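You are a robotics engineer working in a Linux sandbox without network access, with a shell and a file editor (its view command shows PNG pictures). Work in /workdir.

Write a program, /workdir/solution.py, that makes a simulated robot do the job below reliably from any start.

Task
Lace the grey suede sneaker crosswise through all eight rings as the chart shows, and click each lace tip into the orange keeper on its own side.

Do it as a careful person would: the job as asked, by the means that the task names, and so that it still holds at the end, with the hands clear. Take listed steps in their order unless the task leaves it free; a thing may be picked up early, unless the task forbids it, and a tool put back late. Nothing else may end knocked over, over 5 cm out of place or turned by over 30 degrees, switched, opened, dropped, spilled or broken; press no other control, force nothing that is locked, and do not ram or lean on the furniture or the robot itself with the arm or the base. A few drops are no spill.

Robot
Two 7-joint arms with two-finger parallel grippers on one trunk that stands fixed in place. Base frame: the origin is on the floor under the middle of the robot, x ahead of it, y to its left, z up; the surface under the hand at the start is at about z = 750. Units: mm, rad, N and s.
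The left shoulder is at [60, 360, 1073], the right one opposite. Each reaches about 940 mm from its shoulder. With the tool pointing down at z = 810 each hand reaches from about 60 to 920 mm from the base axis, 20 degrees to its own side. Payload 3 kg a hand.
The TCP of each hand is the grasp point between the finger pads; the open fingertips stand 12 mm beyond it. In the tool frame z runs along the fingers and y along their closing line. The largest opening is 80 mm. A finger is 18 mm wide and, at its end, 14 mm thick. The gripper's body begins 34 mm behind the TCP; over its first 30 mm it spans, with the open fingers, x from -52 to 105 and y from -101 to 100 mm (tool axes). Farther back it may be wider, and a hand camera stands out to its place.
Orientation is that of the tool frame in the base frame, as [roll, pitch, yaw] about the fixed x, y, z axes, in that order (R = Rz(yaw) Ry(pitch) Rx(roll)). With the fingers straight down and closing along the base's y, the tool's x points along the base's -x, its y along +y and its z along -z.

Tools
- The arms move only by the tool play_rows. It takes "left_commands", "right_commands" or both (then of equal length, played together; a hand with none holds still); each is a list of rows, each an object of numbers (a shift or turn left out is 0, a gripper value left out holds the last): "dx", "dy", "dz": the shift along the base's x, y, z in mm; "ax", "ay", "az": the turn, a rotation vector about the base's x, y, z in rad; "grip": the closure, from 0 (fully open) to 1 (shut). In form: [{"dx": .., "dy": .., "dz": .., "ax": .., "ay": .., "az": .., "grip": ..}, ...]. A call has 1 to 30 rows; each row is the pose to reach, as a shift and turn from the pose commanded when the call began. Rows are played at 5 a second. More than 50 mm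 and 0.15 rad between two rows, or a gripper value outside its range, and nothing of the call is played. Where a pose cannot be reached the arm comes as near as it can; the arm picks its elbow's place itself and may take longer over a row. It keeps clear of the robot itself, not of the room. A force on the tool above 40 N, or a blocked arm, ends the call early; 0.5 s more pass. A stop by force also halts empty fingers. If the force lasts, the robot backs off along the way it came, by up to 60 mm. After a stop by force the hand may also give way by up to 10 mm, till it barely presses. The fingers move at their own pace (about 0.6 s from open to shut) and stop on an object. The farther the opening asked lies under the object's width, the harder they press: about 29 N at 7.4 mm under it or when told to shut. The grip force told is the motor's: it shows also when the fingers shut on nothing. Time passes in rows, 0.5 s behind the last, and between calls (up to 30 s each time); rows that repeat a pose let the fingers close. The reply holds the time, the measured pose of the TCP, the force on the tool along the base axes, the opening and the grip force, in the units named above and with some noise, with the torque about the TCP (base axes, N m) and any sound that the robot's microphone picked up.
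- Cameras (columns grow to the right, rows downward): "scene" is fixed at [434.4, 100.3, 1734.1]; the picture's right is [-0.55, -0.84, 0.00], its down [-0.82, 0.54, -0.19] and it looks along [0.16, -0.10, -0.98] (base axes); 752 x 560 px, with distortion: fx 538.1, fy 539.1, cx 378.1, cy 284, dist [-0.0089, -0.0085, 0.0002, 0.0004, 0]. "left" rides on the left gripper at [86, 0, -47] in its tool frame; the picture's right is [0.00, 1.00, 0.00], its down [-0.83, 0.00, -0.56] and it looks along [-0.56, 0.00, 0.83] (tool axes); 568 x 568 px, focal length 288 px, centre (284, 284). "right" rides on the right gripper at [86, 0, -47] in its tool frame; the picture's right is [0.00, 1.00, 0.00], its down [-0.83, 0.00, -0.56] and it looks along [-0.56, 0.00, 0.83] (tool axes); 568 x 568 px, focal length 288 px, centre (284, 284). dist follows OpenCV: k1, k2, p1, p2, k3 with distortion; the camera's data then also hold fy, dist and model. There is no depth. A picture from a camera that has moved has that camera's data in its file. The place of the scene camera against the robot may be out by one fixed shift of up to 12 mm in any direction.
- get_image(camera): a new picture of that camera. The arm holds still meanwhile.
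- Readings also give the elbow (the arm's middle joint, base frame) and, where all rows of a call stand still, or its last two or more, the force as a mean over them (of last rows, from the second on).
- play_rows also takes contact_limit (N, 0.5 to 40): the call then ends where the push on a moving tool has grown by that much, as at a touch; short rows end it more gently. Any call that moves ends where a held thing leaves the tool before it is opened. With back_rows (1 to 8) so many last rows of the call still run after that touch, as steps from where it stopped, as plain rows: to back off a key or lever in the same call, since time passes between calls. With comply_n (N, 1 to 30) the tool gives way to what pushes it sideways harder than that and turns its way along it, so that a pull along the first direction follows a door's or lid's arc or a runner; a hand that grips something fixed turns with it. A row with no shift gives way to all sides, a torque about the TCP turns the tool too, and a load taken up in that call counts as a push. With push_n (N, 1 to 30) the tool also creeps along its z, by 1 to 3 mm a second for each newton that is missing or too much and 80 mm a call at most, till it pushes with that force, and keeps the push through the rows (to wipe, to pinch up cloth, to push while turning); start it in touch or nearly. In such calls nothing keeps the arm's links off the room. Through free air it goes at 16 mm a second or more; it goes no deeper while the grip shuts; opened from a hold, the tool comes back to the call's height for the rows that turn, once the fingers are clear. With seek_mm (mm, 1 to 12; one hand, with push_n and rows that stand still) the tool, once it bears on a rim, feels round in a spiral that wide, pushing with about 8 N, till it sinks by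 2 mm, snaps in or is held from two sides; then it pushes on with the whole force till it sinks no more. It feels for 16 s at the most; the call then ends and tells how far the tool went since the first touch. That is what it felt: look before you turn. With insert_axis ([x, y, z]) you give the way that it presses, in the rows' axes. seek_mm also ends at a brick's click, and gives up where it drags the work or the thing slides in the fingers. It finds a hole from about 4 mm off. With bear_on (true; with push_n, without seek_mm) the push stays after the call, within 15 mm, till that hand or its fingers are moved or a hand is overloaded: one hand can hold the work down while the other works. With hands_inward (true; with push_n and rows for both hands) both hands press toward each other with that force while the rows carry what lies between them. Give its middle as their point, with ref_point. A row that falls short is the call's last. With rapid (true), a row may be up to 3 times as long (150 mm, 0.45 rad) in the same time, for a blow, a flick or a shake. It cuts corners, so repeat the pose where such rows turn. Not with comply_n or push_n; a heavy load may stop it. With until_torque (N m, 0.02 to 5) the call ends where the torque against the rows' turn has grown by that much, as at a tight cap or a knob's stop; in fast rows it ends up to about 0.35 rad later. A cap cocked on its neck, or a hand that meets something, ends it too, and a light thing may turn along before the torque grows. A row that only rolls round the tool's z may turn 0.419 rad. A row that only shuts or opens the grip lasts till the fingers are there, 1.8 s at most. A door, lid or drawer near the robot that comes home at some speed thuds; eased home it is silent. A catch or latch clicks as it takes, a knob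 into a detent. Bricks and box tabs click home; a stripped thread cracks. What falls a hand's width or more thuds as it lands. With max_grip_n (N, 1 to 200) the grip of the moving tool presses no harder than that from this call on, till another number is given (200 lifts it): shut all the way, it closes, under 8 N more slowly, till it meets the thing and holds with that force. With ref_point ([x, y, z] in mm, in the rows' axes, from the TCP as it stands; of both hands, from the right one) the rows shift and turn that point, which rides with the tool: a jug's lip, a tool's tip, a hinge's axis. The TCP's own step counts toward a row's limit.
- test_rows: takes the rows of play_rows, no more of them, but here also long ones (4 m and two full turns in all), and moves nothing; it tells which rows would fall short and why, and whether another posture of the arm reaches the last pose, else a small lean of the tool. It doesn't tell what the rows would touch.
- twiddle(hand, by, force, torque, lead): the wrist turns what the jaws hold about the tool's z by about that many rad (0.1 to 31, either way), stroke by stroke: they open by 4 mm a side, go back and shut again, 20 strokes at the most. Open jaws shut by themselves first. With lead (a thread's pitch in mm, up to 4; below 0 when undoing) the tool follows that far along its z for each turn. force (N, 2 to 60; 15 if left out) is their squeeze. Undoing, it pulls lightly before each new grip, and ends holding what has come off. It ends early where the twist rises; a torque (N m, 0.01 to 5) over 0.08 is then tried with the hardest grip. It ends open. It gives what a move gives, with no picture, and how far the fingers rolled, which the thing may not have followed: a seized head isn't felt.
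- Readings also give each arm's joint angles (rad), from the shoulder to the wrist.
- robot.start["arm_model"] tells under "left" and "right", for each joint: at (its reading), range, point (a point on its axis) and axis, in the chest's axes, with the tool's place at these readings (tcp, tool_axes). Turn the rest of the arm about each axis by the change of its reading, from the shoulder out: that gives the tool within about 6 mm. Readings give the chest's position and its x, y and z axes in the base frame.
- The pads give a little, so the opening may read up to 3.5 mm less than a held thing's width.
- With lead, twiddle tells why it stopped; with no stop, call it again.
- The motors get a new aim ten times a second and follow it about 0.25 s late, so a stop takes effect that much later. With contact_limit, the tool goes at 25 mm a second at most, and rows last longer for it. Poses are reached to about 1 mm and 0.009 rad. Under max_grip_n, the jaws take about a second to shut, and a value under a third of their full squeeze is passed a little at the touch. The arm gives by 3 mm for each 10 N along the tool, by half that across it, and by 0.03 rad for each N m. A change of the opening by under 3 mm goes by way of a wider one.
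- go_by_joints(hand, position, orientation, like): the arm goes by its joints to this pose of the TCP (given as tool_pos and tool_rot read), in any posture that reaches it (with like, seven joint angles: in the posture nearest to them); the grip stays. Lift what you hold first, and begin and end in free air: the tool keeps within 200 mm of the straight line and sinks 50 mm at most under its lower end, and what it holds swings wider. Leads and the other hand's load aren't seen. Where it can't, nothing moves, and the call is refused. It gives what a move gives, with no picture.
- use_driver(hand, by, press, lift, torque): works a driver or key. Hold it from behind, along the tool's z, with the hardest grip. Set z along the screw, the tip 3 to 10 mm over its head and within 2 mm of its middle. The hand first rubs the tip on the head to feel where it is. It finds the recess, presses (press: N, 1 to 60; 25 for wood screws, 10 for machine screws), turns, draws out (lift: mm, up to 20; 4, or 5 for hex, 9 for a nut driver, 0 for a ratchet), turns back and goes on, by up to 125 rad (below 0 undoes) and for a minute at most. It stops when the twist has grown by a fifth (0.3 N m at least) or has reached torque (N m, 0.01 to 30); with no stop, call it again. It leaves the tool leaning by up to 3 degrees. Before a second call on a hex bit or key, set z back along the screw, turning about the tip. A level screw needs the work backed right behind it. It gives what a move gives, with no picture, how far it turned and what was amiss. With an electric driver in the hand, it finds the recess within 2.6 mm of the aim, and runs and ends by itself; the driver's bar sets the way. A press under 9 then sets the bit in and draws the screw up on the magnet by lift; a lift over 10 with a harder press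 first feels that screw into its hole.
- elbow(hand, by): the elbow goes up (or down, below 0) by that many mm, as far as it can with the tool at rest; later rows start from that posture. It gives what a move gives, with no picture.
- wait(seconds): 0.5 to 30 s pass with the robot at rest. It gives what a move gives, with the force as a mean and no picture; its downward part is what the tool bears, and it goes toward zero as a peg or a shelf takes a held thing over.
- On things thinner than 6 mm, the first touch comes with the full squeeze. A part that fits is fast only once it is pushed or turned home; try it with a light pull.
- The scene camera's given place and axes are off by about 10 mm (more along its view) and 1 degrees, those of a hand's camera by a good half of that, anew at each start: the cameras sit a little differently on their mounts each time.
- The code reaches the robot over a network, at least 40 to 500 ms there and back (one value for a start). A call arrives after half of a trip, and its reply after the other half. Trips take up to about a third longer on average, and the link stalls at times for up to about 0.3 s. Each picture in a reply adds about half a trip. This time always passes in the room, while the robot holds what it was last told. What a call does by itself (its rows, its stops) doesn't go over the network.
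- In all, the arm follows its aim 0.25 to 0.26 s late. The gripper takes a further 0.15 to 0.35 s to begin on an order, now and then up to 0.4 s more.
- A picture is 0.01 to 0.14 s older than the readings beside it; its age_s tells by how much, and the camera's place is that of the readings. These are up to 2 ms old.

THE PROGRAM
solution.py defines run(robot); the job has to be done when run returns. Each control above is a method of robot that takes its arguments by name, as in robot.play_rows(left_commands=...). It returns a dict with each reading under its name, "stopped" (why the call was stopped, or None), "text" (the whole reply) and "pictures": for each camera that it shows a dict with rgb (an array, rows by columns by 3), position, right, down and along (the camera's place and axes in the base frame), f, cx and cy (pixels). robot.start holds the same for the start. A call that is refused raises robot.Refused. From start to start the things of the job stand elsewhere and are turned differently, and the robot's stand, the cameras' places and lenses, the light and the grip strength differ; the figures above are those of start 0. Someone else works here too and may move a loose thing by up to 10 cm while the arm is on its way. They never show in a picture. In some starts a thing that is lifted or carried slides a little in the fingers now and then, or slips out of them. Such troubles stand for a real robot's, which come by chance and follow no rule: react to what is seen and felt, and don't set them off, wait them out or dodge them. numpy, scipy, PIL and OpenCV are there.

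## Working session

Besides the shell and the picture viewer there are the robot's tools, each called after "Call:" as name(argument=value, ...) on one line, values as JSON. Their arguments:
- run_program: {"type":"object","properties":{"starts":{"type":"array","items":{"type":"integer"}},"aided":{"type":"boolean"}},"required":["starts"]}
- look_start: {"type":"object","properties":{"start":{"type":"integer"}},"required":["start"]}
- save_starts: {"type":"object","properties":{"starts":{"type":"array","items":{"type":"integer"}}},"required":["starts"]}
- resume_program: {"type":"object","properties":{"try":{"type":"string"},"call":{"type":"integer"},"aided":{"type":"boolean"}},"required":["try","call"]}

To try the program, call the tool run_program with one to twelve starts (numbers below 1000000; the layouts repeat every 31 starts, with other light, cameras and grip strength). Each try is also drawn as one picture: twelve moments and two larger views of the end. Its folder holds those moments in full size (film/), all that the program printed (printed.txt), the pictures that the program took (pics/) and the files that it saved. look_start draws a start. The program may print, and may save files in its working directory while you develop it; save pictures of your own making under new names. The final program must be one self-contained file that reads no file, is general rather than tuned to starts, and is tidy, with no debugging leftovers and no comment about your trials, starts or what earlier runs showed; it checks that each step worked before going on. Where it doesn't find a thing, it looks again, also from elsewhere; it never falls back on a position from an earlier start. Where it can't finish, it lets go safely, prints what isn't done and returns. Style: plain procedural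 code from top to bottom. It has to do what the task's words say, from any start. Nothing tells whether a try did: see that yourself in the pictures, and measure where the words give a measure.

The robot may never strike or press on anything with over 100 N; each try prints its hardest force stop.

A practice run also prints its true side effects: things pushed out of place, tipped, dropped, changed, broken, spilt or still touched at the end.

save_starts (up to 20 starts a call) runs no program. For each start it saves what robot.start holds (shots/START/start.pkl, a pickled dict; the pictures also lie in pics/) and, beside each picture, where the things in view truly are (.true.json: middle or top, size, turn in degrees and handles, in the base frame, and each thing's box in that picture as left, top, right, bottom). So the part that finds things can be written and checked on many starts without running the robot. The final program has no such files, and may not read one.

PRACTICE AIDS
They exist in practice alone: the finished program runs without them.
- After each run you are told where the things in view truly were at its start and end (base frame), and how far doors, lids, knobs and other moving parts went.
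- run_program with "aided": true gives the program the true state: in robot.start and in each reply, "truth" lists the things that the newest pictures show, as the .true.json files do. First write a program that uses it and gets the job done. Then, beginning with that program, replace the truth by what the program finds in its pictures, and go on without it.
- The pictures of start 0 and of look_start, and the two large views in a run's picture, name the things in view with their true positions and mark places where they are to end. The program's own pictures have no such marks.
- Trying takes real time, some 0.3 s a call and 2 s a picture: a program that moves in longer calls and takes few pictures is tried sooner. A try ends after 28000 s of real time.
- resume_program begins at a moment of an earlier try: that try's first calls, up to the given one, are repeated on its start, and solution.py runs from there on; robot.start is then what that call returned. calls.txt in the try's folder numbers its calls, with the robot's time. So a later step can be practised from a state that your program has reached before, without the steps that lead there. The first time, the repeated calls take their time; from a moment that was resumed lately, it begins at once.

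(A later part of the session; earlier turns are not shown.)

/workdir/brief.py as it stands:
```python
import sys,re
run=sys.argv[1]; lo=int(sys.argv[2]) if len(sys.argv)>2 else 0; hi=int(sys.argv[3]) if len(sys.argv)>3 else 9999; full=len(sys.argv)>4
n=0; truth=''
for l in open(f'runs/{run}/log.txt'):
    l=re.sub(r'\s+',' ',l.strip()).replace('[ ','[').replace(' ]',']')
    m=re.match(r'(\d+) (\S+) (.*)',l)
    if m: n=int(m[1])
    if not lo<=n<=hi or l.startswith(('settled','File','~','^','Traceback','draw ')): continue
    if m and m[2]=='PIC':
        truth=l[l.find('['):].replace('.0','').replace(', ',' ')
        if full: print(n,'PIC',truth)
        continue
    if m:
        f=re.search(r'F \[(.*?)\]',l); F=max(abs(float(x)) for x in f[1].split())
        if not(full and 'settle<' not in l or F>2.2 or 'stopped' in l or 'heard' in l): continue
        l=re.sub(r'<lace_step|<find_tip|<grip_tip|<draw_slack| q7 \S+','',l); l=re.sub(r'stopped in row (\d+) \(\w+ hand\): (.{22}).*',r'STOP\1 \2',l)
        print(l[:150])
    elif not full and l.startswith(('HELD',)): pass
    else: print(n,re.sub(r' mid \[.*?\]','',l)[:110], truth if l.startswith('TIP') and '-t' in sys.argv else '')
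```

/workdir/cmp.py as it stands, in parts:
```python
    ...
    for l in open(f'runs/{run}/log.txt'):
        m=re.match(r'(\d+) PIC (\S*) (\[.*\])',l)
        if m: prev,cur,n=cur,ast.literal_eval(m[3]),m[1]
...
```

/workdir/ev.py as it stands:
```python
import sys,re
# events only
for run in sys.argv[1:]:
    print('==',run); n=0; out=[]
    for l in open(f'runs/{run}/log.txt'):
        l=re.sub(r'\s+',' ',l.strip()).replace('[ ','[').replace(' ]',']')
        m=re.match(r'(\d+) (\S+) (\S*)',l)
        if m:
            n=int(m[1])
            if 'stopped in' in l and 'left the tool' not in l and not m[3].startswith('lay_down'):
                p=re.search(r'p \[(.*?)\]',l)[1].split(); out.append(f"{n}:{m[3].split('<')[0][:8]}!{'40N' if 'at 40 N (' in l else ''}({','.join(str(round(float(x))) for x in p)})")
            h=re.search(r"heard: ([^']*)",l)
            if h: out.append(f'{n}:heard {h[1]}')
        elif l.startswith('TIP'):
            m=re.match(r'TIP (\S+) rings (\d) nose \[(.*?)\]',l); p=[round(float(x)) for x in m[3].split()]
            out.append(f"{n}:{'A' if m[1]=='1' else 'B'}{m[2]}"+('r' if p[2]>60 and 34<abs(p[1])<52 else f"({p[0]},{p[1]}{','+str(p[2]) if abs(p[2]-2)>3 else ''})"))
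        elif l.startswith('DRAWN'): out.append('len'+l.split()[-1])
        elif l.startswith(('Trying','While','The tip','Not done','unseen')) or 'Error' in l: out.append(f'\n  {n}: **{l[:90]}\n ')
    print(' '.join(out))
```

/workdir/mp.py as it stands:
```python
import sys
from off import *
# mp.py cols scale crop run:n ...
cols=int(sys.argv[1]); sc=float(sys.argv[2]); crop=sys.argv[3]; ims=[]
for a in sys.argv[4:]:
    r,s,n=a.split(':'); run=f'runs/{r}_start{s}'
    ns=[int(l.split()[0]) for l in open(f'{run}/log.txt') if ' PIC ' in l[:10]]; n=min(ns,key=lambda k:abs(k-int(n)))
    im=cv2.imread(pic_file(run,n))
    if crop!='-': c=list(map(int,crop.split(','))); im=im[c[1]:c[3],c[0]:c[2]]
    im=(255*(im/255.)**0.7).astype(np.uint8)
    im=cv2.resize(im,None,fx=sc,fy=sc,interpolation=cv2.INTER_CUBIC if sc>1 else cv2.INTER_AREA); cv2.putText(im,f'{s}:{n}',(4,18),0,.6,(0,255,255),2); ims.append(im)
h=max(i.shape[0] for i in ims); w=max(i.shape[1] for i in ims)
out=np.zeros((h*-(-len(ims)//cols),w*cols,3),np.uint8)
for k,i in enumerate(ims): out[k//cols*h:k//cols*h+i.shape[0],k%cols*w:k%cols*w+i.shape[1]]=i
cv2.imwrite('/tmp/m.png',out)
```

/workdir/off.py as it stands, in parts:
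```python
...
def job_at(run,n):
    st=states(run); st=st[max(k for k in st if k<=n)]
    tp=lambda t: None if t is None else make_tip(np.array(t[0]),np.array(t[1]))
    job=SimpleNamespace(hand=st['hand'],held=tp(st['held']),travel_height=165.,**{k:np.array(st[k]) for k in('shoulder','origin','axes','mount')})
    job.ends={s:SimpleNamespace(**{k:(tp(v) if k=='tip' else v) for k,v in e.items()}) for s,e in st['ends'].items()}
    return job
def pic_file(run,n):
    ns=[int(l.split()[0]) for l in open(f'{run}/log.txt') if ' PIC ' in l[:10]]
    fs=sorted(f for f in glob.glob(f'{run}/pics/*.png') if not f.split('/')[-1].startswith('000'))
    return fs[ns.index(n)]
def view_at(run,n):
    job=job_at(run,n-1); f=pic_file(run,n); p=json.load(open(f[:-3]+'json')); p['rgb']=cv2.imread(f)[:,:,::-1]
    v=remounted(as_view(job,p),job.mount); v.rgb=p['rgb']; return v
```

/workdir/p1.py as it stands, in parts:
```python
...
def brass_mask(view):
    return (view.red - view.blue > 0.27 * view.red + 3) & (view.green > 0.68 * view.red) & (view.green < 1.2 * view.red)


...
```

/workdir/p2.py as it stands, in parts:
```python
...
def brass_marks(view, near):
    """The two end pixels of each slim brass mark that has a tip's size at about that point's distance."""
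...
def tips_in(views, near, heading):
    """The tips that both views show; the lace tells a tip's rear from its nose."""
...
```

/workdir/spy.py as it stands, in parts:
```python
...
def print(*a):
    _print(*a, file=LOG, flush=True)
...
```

```bash
cd /workdir; python3 ev.py 019_start{0,12,21,7,17,25}
```

```text
== 019_start0
21:A0(-157,135) 24:grip_tip!(-124,135,13) 45:A0r 64:A1(-100,-202) 67:grip_tip!(-104,-170,12) len390 90:A1r 
  97: **Trying again: the fingers missed the tip.
  106:A1r 
  114: **Trying again: the fingers missed the tip.
  123:A1r 129:grip_tip!(-59,49,116) 
  129: **Trying again: something is in the way of the fingers.
  140:A1r 
  147: **Trying again: the fingers missed the tip.
  158:A1r 163:grip_tip!(-60,50,104) 
  165: **Trying again: the fingers missed the tip.
 
== 019_start12
21:A0(-158,135) 24:grip_tip!(-124,136,13) 42:A0r 47:grip_tip!(-103,-42,85) 59:A1(-187,-126) 63:grip_tip!(-165,-102,13) len389 78:push_nos!(-82,12,104) 84:A1r 105:A2(-117,156) 107:grip_tip!(-105,125,13) 114:draw_sla!(-96,120,556) len466 133:A2r 150:A3(-19,-159) 154:grip_tip!(-31,-129,13) 161:draw_sla!(-42,-124,493) len395 178:A3r 196:A4(-107,143) 202:grip_tip!(-87,118,13) 208:draw_sla!(-91,119,418) len322 218:B0(-157,-135) 222:grip_tip!(-125,-136,13) 234:push_nos!(-109,6,96) 235:push_nos!(-109,7,96) 242:B0r 247:grip_tip!(-104,42,88) 259:B1(-170,147) 264:grip_tip!(-158,117,13) 271:draw_sla!(-96,118,616) len536 286:B1r 303:B2(-79,-157) 306:grip_tip!(-76,-122,13) 313:draw_sla!(-78,-120,554) len463 323:push_nos!(-58,6,114) 324:push_nos!(-58,6,114) 325:push_nos!(-56,11,114) 331:B2r 349:B3(-191,130) 352:grip_tip!(-164,110,13) 359:draw_sla!(-96,120,487) len394 367:push_nos!(-33,-8,119) 374:B3r 
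  382: **Trying again: the fingers missed the tip.
  391:B3r 
  399: **Trying again: the fingers missed the tip.
  408:B3r 
  414: **Trying again: the fingers missed the tip.
  423:B3r 
  433: **Trying again: the fingers missed the tip.
  442:B3r 
  449: **Trying again: the fingers missed the tip.
 
== 019_start21
21:A0(-158,135) 24:grip_tip!(-123,134,12) 42:A0r 58:A1(-102,-202) 62:grip_tip!(-105,-170,12) len389 84:A1r 100:A2(-72,164) 103:grip_tip!(-62,131,15) 
  103: **Trying again: something is in the way of the fingers.
  112:A2(-74,192) 122:draw_sla!(-67,121,552) len463 141:A2r 160:A3(-106,-204) 163:grip_tip!(-95,-171,17) 
  163: **Trying again: something is in the way of the fingers.
  172:A3(-105,-203) 175:grip_tip!(-100,-171,12) 182:draw_sla!(-92,-121,490) len395 201:A3r 218:A4(-24,163) 222:grip_tip!(-24,131,12) 228:draw_sla!(-42,123,424) len322 238:B0(-157,-135) 261:B0r 279:B1(-115,163) 289:draw_sla!(-95,122,615) len535 305:B1r 324:B2(-78,-158) 334:draw_sla!(-79,-122,554) len464 350:B2r 367:B3(-110,161) 376:draw_sla!(-94,123,489) len395 391:B3r 409:B4(-64,-155) 420:draw_sla!(-63,-123,423) len324 430:B4(-145,-303) 447:heard snap 
  506: **Trying again: a lace tip is not to be seen.
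  570:A4(-133,319) 575:grip_tip!(-121,290,12) 589:A4(-56,221) 603:heard snap 
  607: **unseen []
 
== 019_start7
22:A0(-158,135) 26:grip_tip!(-125,135,13) 44:A0r 61:A1(-190,-127) 64:grip_tip!(-168,-102,13) len390 89:A1r 107:A2(-77,164) 111:grip_tip!(-76,131,13) 118:draw_sla!(-76,121,558) len466 137:A2r 155:A3(-23,-160) 157:grip_tip!(-34,-128,13) 164:draw_sla!(-39,-121,493) len395 180:A3r 
  189: **Trying again: the fingers missed the tip.
  200:A3r 
  208: **Trying again: the fingers missed the tip.
  219:A3r 
  226: **Trying again: the fingers missed the tip.
  237:A3r 
  243: **Trying again: the fingers missed the tip.
  254:A3r 
  261: **Trying again: the fingers missed the tip.
 
== 019_start17
21:A0(-157,135) 26:grip_tip!(-126,134,12) 44:A0r 62:A1(-191,-128) 66:grip_tip!(-176,-99,12) len389 90:A1r 107:A2(-78,162) 110:grip_tip!(-77,130,12) 117:draw_sla!(-79,124,555) len464 134:A2r 152:A3(-108,-206) 156:grip_tip!(-97,-174,12) 163:draw_sla!(-92,-121,491) len395 181:A3r 198:A4(-23,164) 205:grip_tip!(-18,133,12) 211:draw_sla!(-40,124,425) len324 221:B0(-158,-135) 225:grip_tip!(-124,-135,12) 246:B0r 263:B1(-103,160) 268:grip_tip!(-111,128,12) 275:draw_sla!(-92,123,617) len535 293:B1r 310:B2(-107,-154,-2) 317:grip_tip!(-105,-151,15) 
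  324: **Trying again: the tip slipped out of the fingers.
  334:B2(-172,-188) 337:grip_tip!(-156,-160,12) 344:draw_sla!(-95,-122,554) len464 362:B2r 381:B3(-11,154) 383:grip_tip!(-20,120,12) 390:draw_sla!(-41,121,492) len394 403:push_nos!(-31,-14,117) 409:B3r 427:B4(-67,-155) 432:grip_tip!(-53,-126,17) 
  432: **Trying again: something is in the way of the fingers.
  441:B4(-67,-156) 447:grip_tip!(-56,-123,12) 453:draw_sla!(-58,-120,424) len324 
  520: **Trying again: a lace tip is not to be seen.
  
  590: **Trying again: a lace tip is not to be seen.
  
  656: **Trying again: a lace tip is not to be seen.
 
== 019_start25
22:A0(-157,135) 28:grip_tip!(-152,136,12) 41:A0(-290,126) 43:grip_tip!(-258,121,12) 63:A0r 79:A1(-102,-203) 81:grip_tip!(-102,-169,12) len389 102:A1r 122:A2(-227,90) 125:grip_tip!(-197,76,13) 132:draw_sla!(-93,115,552) len463 147:A2r 163:A3(-23,-156) 165:grip_tip!(-30,-125,12) 172:draw_sla!(-39,-124,492) len394 189:A3r 209:A4(-174,130) 213:grip_tip!(-146,112,12) 219:draw_sla!(-92,121,419) len324 229:B0(-158,-135) 233:grip_tip!(-125,-135,12) 255:B0r 260:grip_tip!(-101,45,84) 273:B1(-248,71) 280:grip_tip!(-237,77,16) 
  280: **Trying again: something is in the way of the fingers.
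  294:B1(-257,69) 299:grip_tip!(-246,55,12) 313:B1(-206,88) 318:grip_tip!(-210,87,13) 336:B1(-307,135) 339:grip_tip!(-276,123,13) 344:draw_sla!(-173,118,385) 346:draw_sla!(-155,117,395) 348:draw_sla!(-142,116,401) 350:draw_sla!(-131,115,405) 352:draw_sla!(-123,114,408) len294 
  358: **Trying again: the tip has slid in the fingers.
  
  455: **Trying again: a lace tip is not to be seen.
  
  544: **Trying again: a lace tip is not to be seen.
  
  623: **Trying again: a pose was out of reach.
 
```

View /workdir/runs/019_start21/film.png

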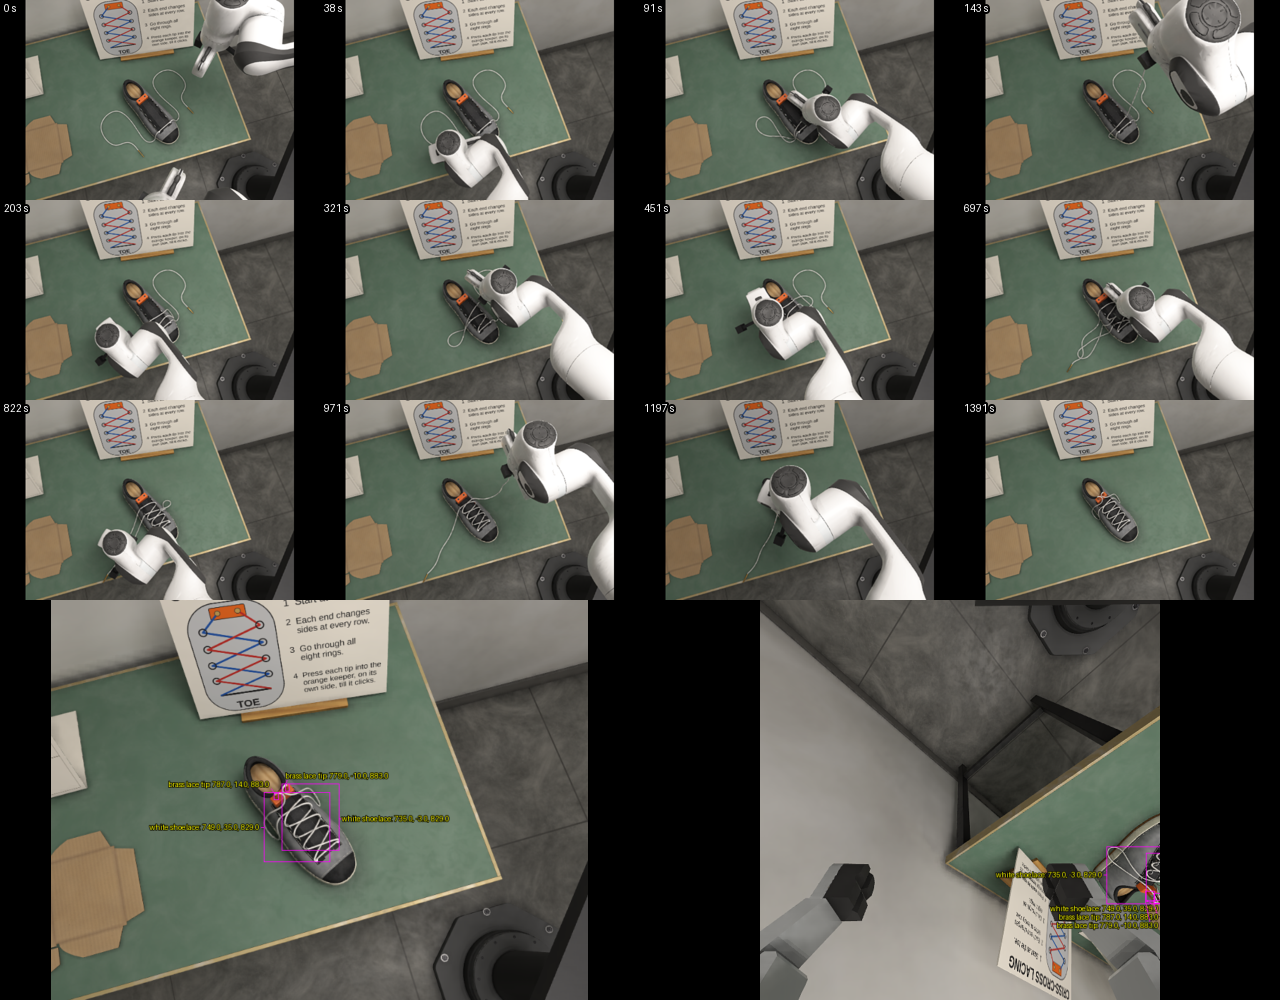

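```bash
cd /workdir; python3 brief.py 019_start0 74 108 f | cut -c1-170; python3 mp.py 3 1.6 160,140,420,400 019:0:90 019:12:374 019:7:180
```

```text
74 t134 put_through p [-97.5 -143.6 271.6] az 130 F [0.3 -0.3 0.3] w 4.1 g 28.5
75 t136 put_through p [-100.1 -150.3 217.] az 87 F [-0.3 0.3 -0.3] w 4.1 g 28.7
76 t138 survey_shoe<put_through p [-85. -58.6 202.1] az 87 F [0.7 0.5 0.3] w 4.1 g 29.0
77 PIC [([-84 -46 192] 91) ([-140 -136 3] 90)]
77 shoe [0.4 -0. -0.] -0.11 0.4 
78 t141 put_through p [-93.2 -3.9 126.3] az 87 F [-1. 0.1 0.3] w 4.1 g 29.0
79 PIC [([-90 5 114] 76) ([-140 -136 3] 90)]
79 hold -2.25 
80 t142 put_through p [-93.4 -4.4 125.5] az 87 F [0.3 -0. -0.5] w 4.1 g 29.2
81 t145 put_through p [-85.3 -2.5 108.6] az 80 F [-0.7 0.7 0.1] w 4.1 g 29.3
84 t149 push_nose<put_through p [-82.3 17.7 102.4] az 80 F [-0.2 0. 0.4] w 4.1 g 28.5
85 t150 set_opening<release<put_through p [-82.3 17.7 102.4] az 80 F [-0.1 -0.3 0.6] w 8.3 g 0.0
86 t152 put_through p [-88.6 25.9 127.5] az 80 F [-0.3 0.7 0.1] w 8.3 g 0.1
87 t154 tips_near p [-110.6 6.8 138.8] az 79 F [0.4 -0.3 -0.5] w 8.3 g 0.1
88 PIC [([-79 26 88] 97) ([-140 -136 3] 90)]
89 t155 tips_near p [-51.8 -1.8 136.2] az 80 F [0.7 -0.4 0.1] w 8.3 g 0.1
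90 PIC [([-79 26 88] 97) ([-140 -136 3] 90)]
90 TIP 1 rings 1 nose [-69.5 43.3 89.8] axis [39. 91. 13.] len 35.8 
91 t157 free_spot<draw_out p [-75.3 132.2 228.3] az 90 F [0.6 0.1 -0.1] w 8.3 g 0.0
92 PIC [([-79 26 88] 97) ([-140 -136 3] 90)]
93 t160 grip_tip<draw_out p [-73.9 45.8 112.6] az 67 F [-0.6 0.8 0.7] w 13.2 g 0.0
95 t163 grip_tip<draw_out p [-69.5 50.4 97.4] az 67 F [-0.6 0.5 0.1] w 13.2 g 0.1
96 t165 grip_tip<draw_out p [-69.5 50.4 97.4] az 67 F [0.7 0.1 -0.2] w 0.1 g 15.2
97 t166 grip_tip<draw_out p [-69.5 50.4 97.4] az 67 F [0.4 -0.5 -0.1] w 0.1 g 15.4
97 Trying again: the fingers missed the tip. 
98 t167 let_go p [-69.5 50.4 97.4] az 67 F [-0.1 0.4 0.1] w 0.1 g 15.4
99 t168 set_opening<let_go p [-69.5 50.4 97.4] az 67 F [0.5 0.5 -0.3] w 13.9 g 0.2
100 t170 let_go p [-77.1 49.9 125.3] az 67 F [0.2 -0. -0.5] w 13.9 g 0.0
101 t176 view_keeper<measure_shoe p [22.1 12.1 219.1] az -153 F [-0.9 1.1 0.4] w 79.4 g 0.1
102 PIC [([-79 26 88] 97) ([-140 -136 3] 90)]
102 shoe [0.1 -0. 0.] 0.05 0.1 
103 t181 tips_near p [-112. 16.9 136.5] az 67 F [-0.1 -0.3 -0.7] w 30.1 g 0.1
104 PIC [([-79 26 88] 97) ([-140 -136 3] 90)]
105 t182 tips_near p [-59.5 -10.1 136.8] az 67 F [0. 0.1 0.9] w 30.1 g 0.0
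106 PIC [([-79 26 88] 97) ([-140 -136 3] 90)]
106 TIP 1 rings 1 nose [-69.7 43.1 90.1] axis [38. 91. 13.] len 35.9 
107 t184 free_spot<draw_out p [-75.6 132.3 226.1] az 90 F [-0.3 0.1 0.2] w 30.1 g 0.0
108 PIC [([-79 26 88] 97) ([-140 -136 3] 90)]
```

View /tmp/m.png

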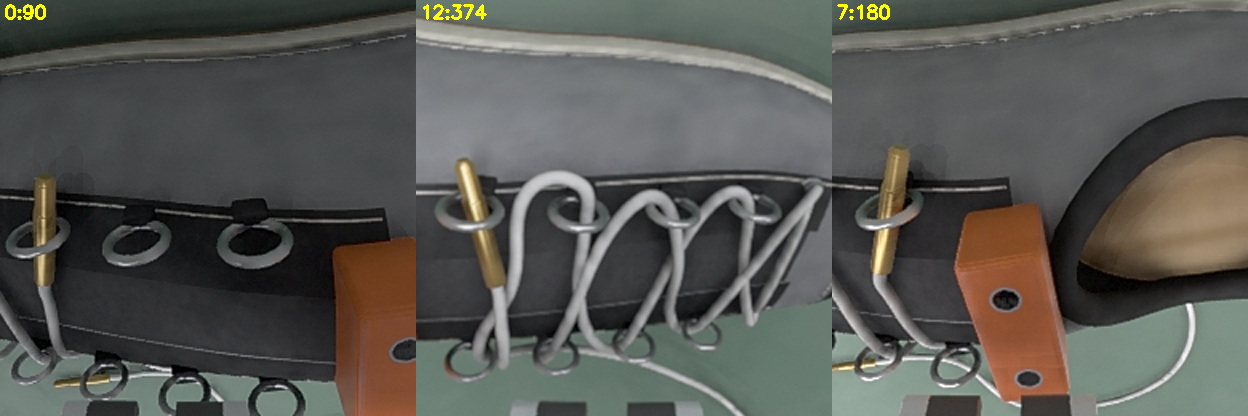

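```bash
cd /workdir; python3 brief.py 019_start17 453 462 f | cut -c1-130;  python3 brief.py 019_start21 448 455 f | cut -c1-130; python3 mp.py 4 0.6 - 019:17:459 019:17:461 019:21:451 019:21:453 019:25:362 019:25:365 019:25:336 019:25:273
```

```text
453 t957 draw_slack p [-57.7 -120.1 424.3] az -109 F [-0.6 0.8 -0.6] w 4.1 g 21.8 STOP18 the force on the tool 
453 DRAWN 4 len 324 
454 t964 lay_down p [-140. -122.9 265.9] az -134 F [0.4 -0.3 0.2] w 4.1 g 20.9
455 t972 lay_down p [-196.5 -126.6 101.] az -150 F [0.7 -0.1 -0.5] w 4.1 g 21.5
456 t977 lay_down p [-224. -143.3 19.8] az -150 F [-1.1 0.6 -1.] w 4.1 g 21.2
457 t979 lay_down p [-226.4 -143.6 14.5] az -150 F [1. 0.5 -0.1] w 4.1 g 20.9
458 t980 set_opening<release<lay_down p [-226.3 -143.6 14.7] az -150 F [0.2 0.5 0.] w 14.1 g 0.1
459 t981 lay_down p [-226.3 -143.5 43.4] az -150 F [0.8 0.1 0.3] w 14.1 g 0.1
460 t983 tips_near p [-201. -167.2 99.7] az -150 F [-0.1 0.5 -0.1] w 14.1 g 0.0
461 PIC [([-114 293 3] 90) ([-267 -167 3] 90)]
462 t984 tips_near p [-235.1 -110.7 102.] az -150 F [-1.1 -0.1 0.5] w 14.1 g 0.0
448 t1037 set_opening<release<click_in p [-6.2 -22. 144.1] az 60 F [0.3 -0.5 -0.6] w 11.5 g 0.1
449 t1042 click_in p [-41.9 -89.2 250.2] az 60 F [0.3 0.2 0.1] w 11.5 g 0.1
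450 t1047 tips_near p [-128.7 234.3 99.7] az 108 F [-0.5 -0.4 -0.4] w 30.4 g 0.0
451 PIC [([-126 303 3] 90) ([-0 -12 133] 0)]
452 t1049 tips_near p [-70.9 249. 100.9] az 108 F [-0.4 -0.4 -0.2] w 30.4 g 0.1
453 PIC [([-126 303 3] 90) ([-0 -12 133] 0)]
454 t1054 view_keeper<measure_shoe p [-23.1 3. 217.4] az 173 F [-0.6 0.4 0.9] w 79.8 g 0.1
455 PIC [([-126 303 3] 90) ([-0 -12 133] 0)]
455 shoe [0.1 -0.5 0.] 0.00 0.5 
```

View /tmp/m.png

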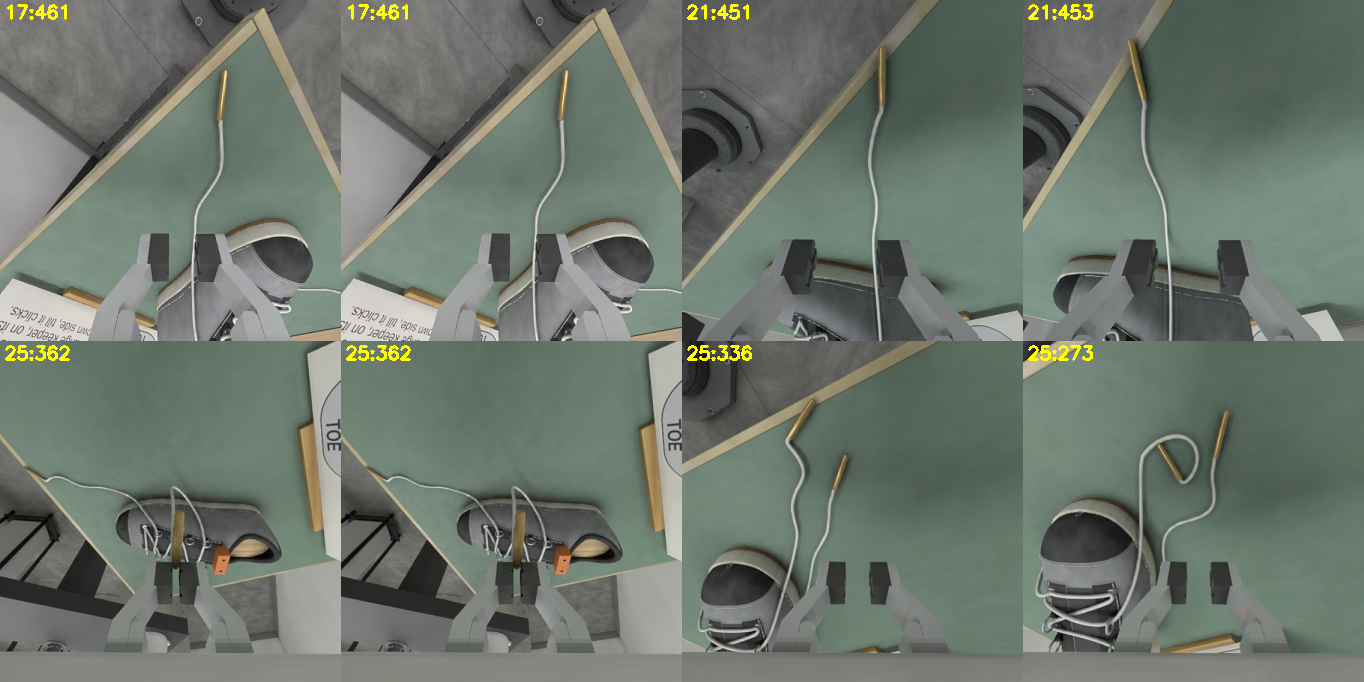

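```bash
cd /workdir; cat > trk.py <<'E'
import sys,re,ast,numpy as np
# trk.py k run... : when does tip k move while the other one is worked
k=int(sys.argv[1])
for run in sys.argv[2:]:
    last=None; tags=[]; out=[]; on=k==1
    for l in open(f'runs/{run}/log.txt'):
        if 'DRAWN 4' in l: on=True
        m=re.match(r'(\d+) PIC (\S*) (\[.*\])',l)
        if m:
            t=ast.literal_eval(m[3])
            if len(t)==2 and on:
                b=np.array(t[k][0])
                if last is None or np.linalg.norm(b-last)>8: out.append(f"{m[1]}{b.astype(int)}{','.join(x[:6] for x in tags[-2:])}"); last=b
            tags=[]
        else:
            m=re.match(r'(\d+) t\d+ (\S+)',l)
            if m:
                tg=m[2].split('<')[-1]
                if not tags or tags[-1]!=tg: tags.append(tg)
    print(run,re.sub(' +',' ',' '.join(out[:9])))
E
python3 trk.py 0 019_start{12,17,21,25}; cat > tipdbg.py <<'E'
import sys,off
from off import *
# tipdbg.py run n : the pair of pictures ending at call n
run='runs/'+sys.argv[1]; n=int(sys.argv[2]); ns=[int(l.split()[0]) for l in open(f'{run}/log.txt') if ' PIC ' in l[:10]]
n=min(ns,key=lambda k:abs(k-n)); a=ns[ns.index(n)-1]
vs=[view_at(run,a),view_at(run,n)]; job=job_at(run,n-1)
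for e in job.ends.values(): print(e.home,e.rings,e.tip.middle)
c=(vs[0].position+vs[1].position)/2
e=min(job.ends.values(),key=lambda e:np.linalg.norm((e.tip.middle-c)[:2]))
for v in vs: print([m.round().tolist() for m in brass_marks(v,e.tip.middle)])
for t in tips_in(vs,e.tip.middle,e.tip.axis): print('tip',t.middle,t.axis,t.length)
cv2.imwrite('/tmp/m.png',np.hstack([np.where(brass_mask(v)[...,None],[255,0,255],v.rgb[...,::-1]).astype(np.uint8) for v in vs]))
E
python3 tipdbg.py 019_start17 463;  python3 brief.py 019_start25 266 342 | cut -c1-130
```

```text
019_start12 216[-215 239 4]lay_do,find_t 257[-245 260 4]draw_o,find_t 277[-243 252 4]put_th 317[-253 252 4]draw_s,put_th 372[-245 233 4]put_th,find_t
019_start17 219[-110 293 3]lay_do,find_t
019_start21 236[-101 267 3]lay_do,find_t 322[-128 300 3]draw_o,find_t 587[-49 205 3]shift_,find_t 598[-44 71 221]grip_t,click_ 607[ -1 13 133]click_,check_
019_start25 227[-255 126 3]lay_do,find_t 330[-291 129 3]shift_,find_t 356[-84 35 195]draw_s,put_th 358[-89 -17 109]put_th 362[-81 160 238]let_go 372[-261 128 3]let_go,measur
1 4 [-115.2  291.9    3.4]
-1 4 [-240.5 -151.8    4.6]
[[[375.0, 116.0], [365.0, 200.0]], [[530.0, 224.0], [545.0, 263.0]], [[186.0, 271.0], [152.0, 298.0]], [[561.0, 292.0], [566.0, 323.0]], [[142.0, 311.0], [115.0, 334.0]], [[484.0, 361.0], [374.0, 387.0]], [[79.0, 370.0], [38.0, 409.0]], [[257.0, 543.0], [223.0, 526.0]], [[568.0, 556.0], [485.0, 564.0]]]
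[[[406.0, 224.0], [431.0, 263.0]], [[80.0, 272.0], [55.0, 296.0]], [[453.0, 293.0], [515.0, 377.0]], [[49.0, 310.0], [27.0, 331.0]], [[542.0, 415.0], [569.0, 452.0]]]
273 TIP -1 rings 1 nose [-247.7 71.3 2.7] axis [-87. -50. 0.] len 35.5 
280 t662 grip_tip<shift_tip p [-237.1 77.1 15.6] az -150 F [0.4 0.2 0.8] w 12.1 g 0.1 STOP8 the force on the tool 
280 Trying again: something is in the way of the fingers. 
285 shoe [0.4 -0.7 0.] 0.06 0.9 
294 TIP -1 rings 1 nose [-256.7 69.1 2.6] axis [-63. 78. 0.] len 35.4 
299 t700 grip_tip<shift_tip p [-245.9 54.7 12.5] az 129 F [-0.4 -0.6 0.1] w 12.3 g 0.6 STOP2 the force on the tool 
307 t732 lay_down<shift_tip p [-223.6 88.7 17.5] az 180 F [0.3 -0.1 1.3] w 4.3 g 26.9 STOP4 the force on the tool 
308 t733 set_opening<release<lay_down p [-223.6 88.6 17.2] az 180 F [-0.4 -0.4 3.5] w 14.2 g 0.1
313 TIP -1 rings 1 nose [-205.5 88.2 3.8] axis [99. 14. -0.] len 35.5 
318 t757 grip_tip<shift_tip p [-210. 86.8 13.4] az 8 F [-0.3 -0.3 -0.6] w 12.1 g 0.0 STOP9 the force on the tool 
336 TIP -1 rings 1 nose [-306.8 135.3 2.5] axis [-93. 36. 0.] len 35.7 
339 t801 grip_tip p [-276.4 123. 12.7] az 177 F [-0.9 0.7 -0.5] w 19.3 g 0.2 STOP2 the force on the tool 
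```

View /tmp/m.png

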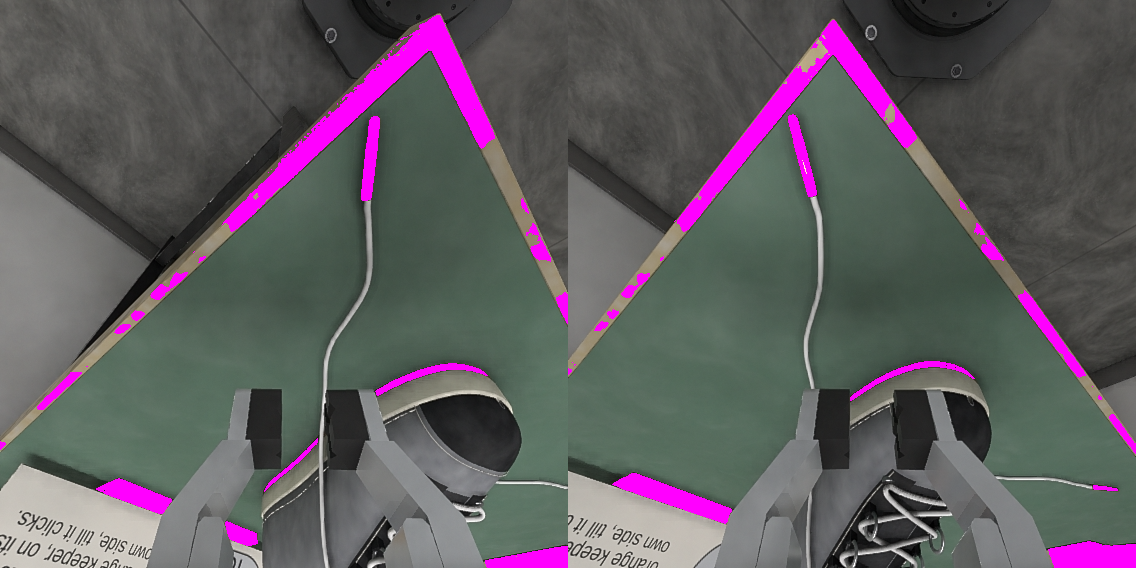

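```bash
cd /workdir; for a in "21 97 103" "21 158 175" "17 308 324" "17 425 447"; do set -- $a; python3 brief.py 019_start$1 $2 $3 f | grep -E "TIP|PIC|grip_tip|slipped" | cut -c1-120 | sed 's/the force.*//'; echo; done; python3 mp.py 4 1.3 130,40,400,330 019:21:100 019:21:160 019:17:310 019:17:427
```

```text
98 PIC [([-70 147 3] 90) ([-140 -134 3] 90)]
100 PIC [([-67 147 3] 90) ([-140 -134 3] 90)]
100 TIP 1 rings 2 nose [-71.5 163.5 2.5] axis [-26. 97. 0.] len 35.3 
101 t210 grip_tip p [-62. 133. 27.9] az 105 F [-0.5 0.6 0.1] w 13.6 g 0.1
103 t214 grip_tip p [-62.2 130.9 15.2] az 105 F [0.1 0.3 0.8] w 13.6 g 0.2 STOP9 

158 PIC [([-103 -185 6] 89) ([-140 -134 3] 90)]
160 PIC [([-103 -185 6] 89) ([-140 -134 3] 90)]
160 TIP 1 rings 3 nose [-106.5 -203.7 4.2] axis [-30. -95. -1.] len 35.9 
161 t342 grip_tip p [-95.1 -171.4 27.2] az -108 F [-0. -0.2 -0.2] w 13.5 g 0.1
163 t345 grip_tip p [-95.1 -171.1 17.2] az -108 F [0.3 0.9 0.3] w 13.5 g 0.1 STOP8 
168 PIC [([-103 -183 3] 90) ([-140 -134 3] 90)]
170 PIC [([-103 -183 3] 90) ([-140 -134 3] 90)]
172 PIC [([-103 -183 3] 90) ([-140 -134 3] 90)]
172 TIP 1 rings 3 nose [-104.9 -203.2 2.7] axis [-14. -99. 0.] len 34.9 
173 t363 grip_tip p [-98.5 -169.9 27.6] az -98 F [0.5 0.1 -0.1] w 12.3 g 0.1
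175 t367 grip_tip p [-99.5 -170.6 11.8] az -98 F [0.7 0.1 0.4] w 12.3 g 0.1 STOP9 

308 PIC [([-114 293 3] 90) ([-105 -137 3] 90)]
310 PIC [([-114 293 3] 90) ([-99 -139 3] 90)]
310 TIP -1 rings 2 nose [-107.3 -154. -1.5] axis [-18. -54. -83.] len 33.7 
312 PIC [([-114 293 3] 90) ([-99 -139 3] 90)]
313 t652 grip_tip<shift_tip p [-108.4 -151.7 26.3] az -109 F [-0. 0.9 0.2] w 11.6 g 0.1
317 t658 grip_tip<shift_tip p [-104.6 -150.7 14.6] az -108 F [-0. -0.1 0.2] w 11.5 g 0.1 STOP9 
318 t660 grip_tip<shift_tip p [-104.6 -150.8 15.1] az -108 F [0.8 -0.2 1.4] w 4.2 g 5.9
319 t661 grip_tip<shift_tip p [-104.6 -150.8 15.1] az -108 F [-0.3 0.6 2.] w 4.2 g 5.6
324 Trying again: the tip slipped out of the fingers. 

425 PIC [([-114 293 3] 90) ([-59 -139 3] 90)]
427 PIC [([-114 293 3] 90) ([-59 -139 3] 90)]
427 TIP -1 rings 4 nose [-67. -155.1 3.] axis [-40. -92. 1.] len 34.9 
429 PIC [([-114 293 3] 90) ([-59 -139 3] 90)]
430 t903 grip_tip p [-55.3 -123.3 28.9] az -113 F [-0.4 0.3 0.2] w 12.9 g 0.0
432 t906 grip_tip p [-52.6 -125.8 16.7] az -113 F [0.6 0.6 0.3] w 12.9 g 0.0 STOP7 
437 PIC [([-114 293 3] 90) ([-60 -139 3] 90)]
439 PIC [([-114 293 3] 90) ([-60 -139 3] 90)]
441 PIC [([-114 293 3] 90) ([-60 -139 3] 90)]
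441 TIP -1 rings 4 nose [-66.6 -155.9 2.5] axis [-32. -95. 0.] len 35.2 
443 PIC [([-114 293 3] 90) ([-60 -139 3] 90)]
444 t926 grip_tip p [-54.4 -126.7 28.] az -109 F [-0.1 0.3 0.8] w 13.1 g 0.1
446 t930 grip_tip p [-56. -124.1 12.4] az -108 F [-0.8 -0.3 1.4] w 13.1 g 0.0
447 t931 grip_tip p [-55.7 -123.3 12.4] az -109 F [0.2 -0.4 0.7] w 13.2 g 0.0 STOP2 
```

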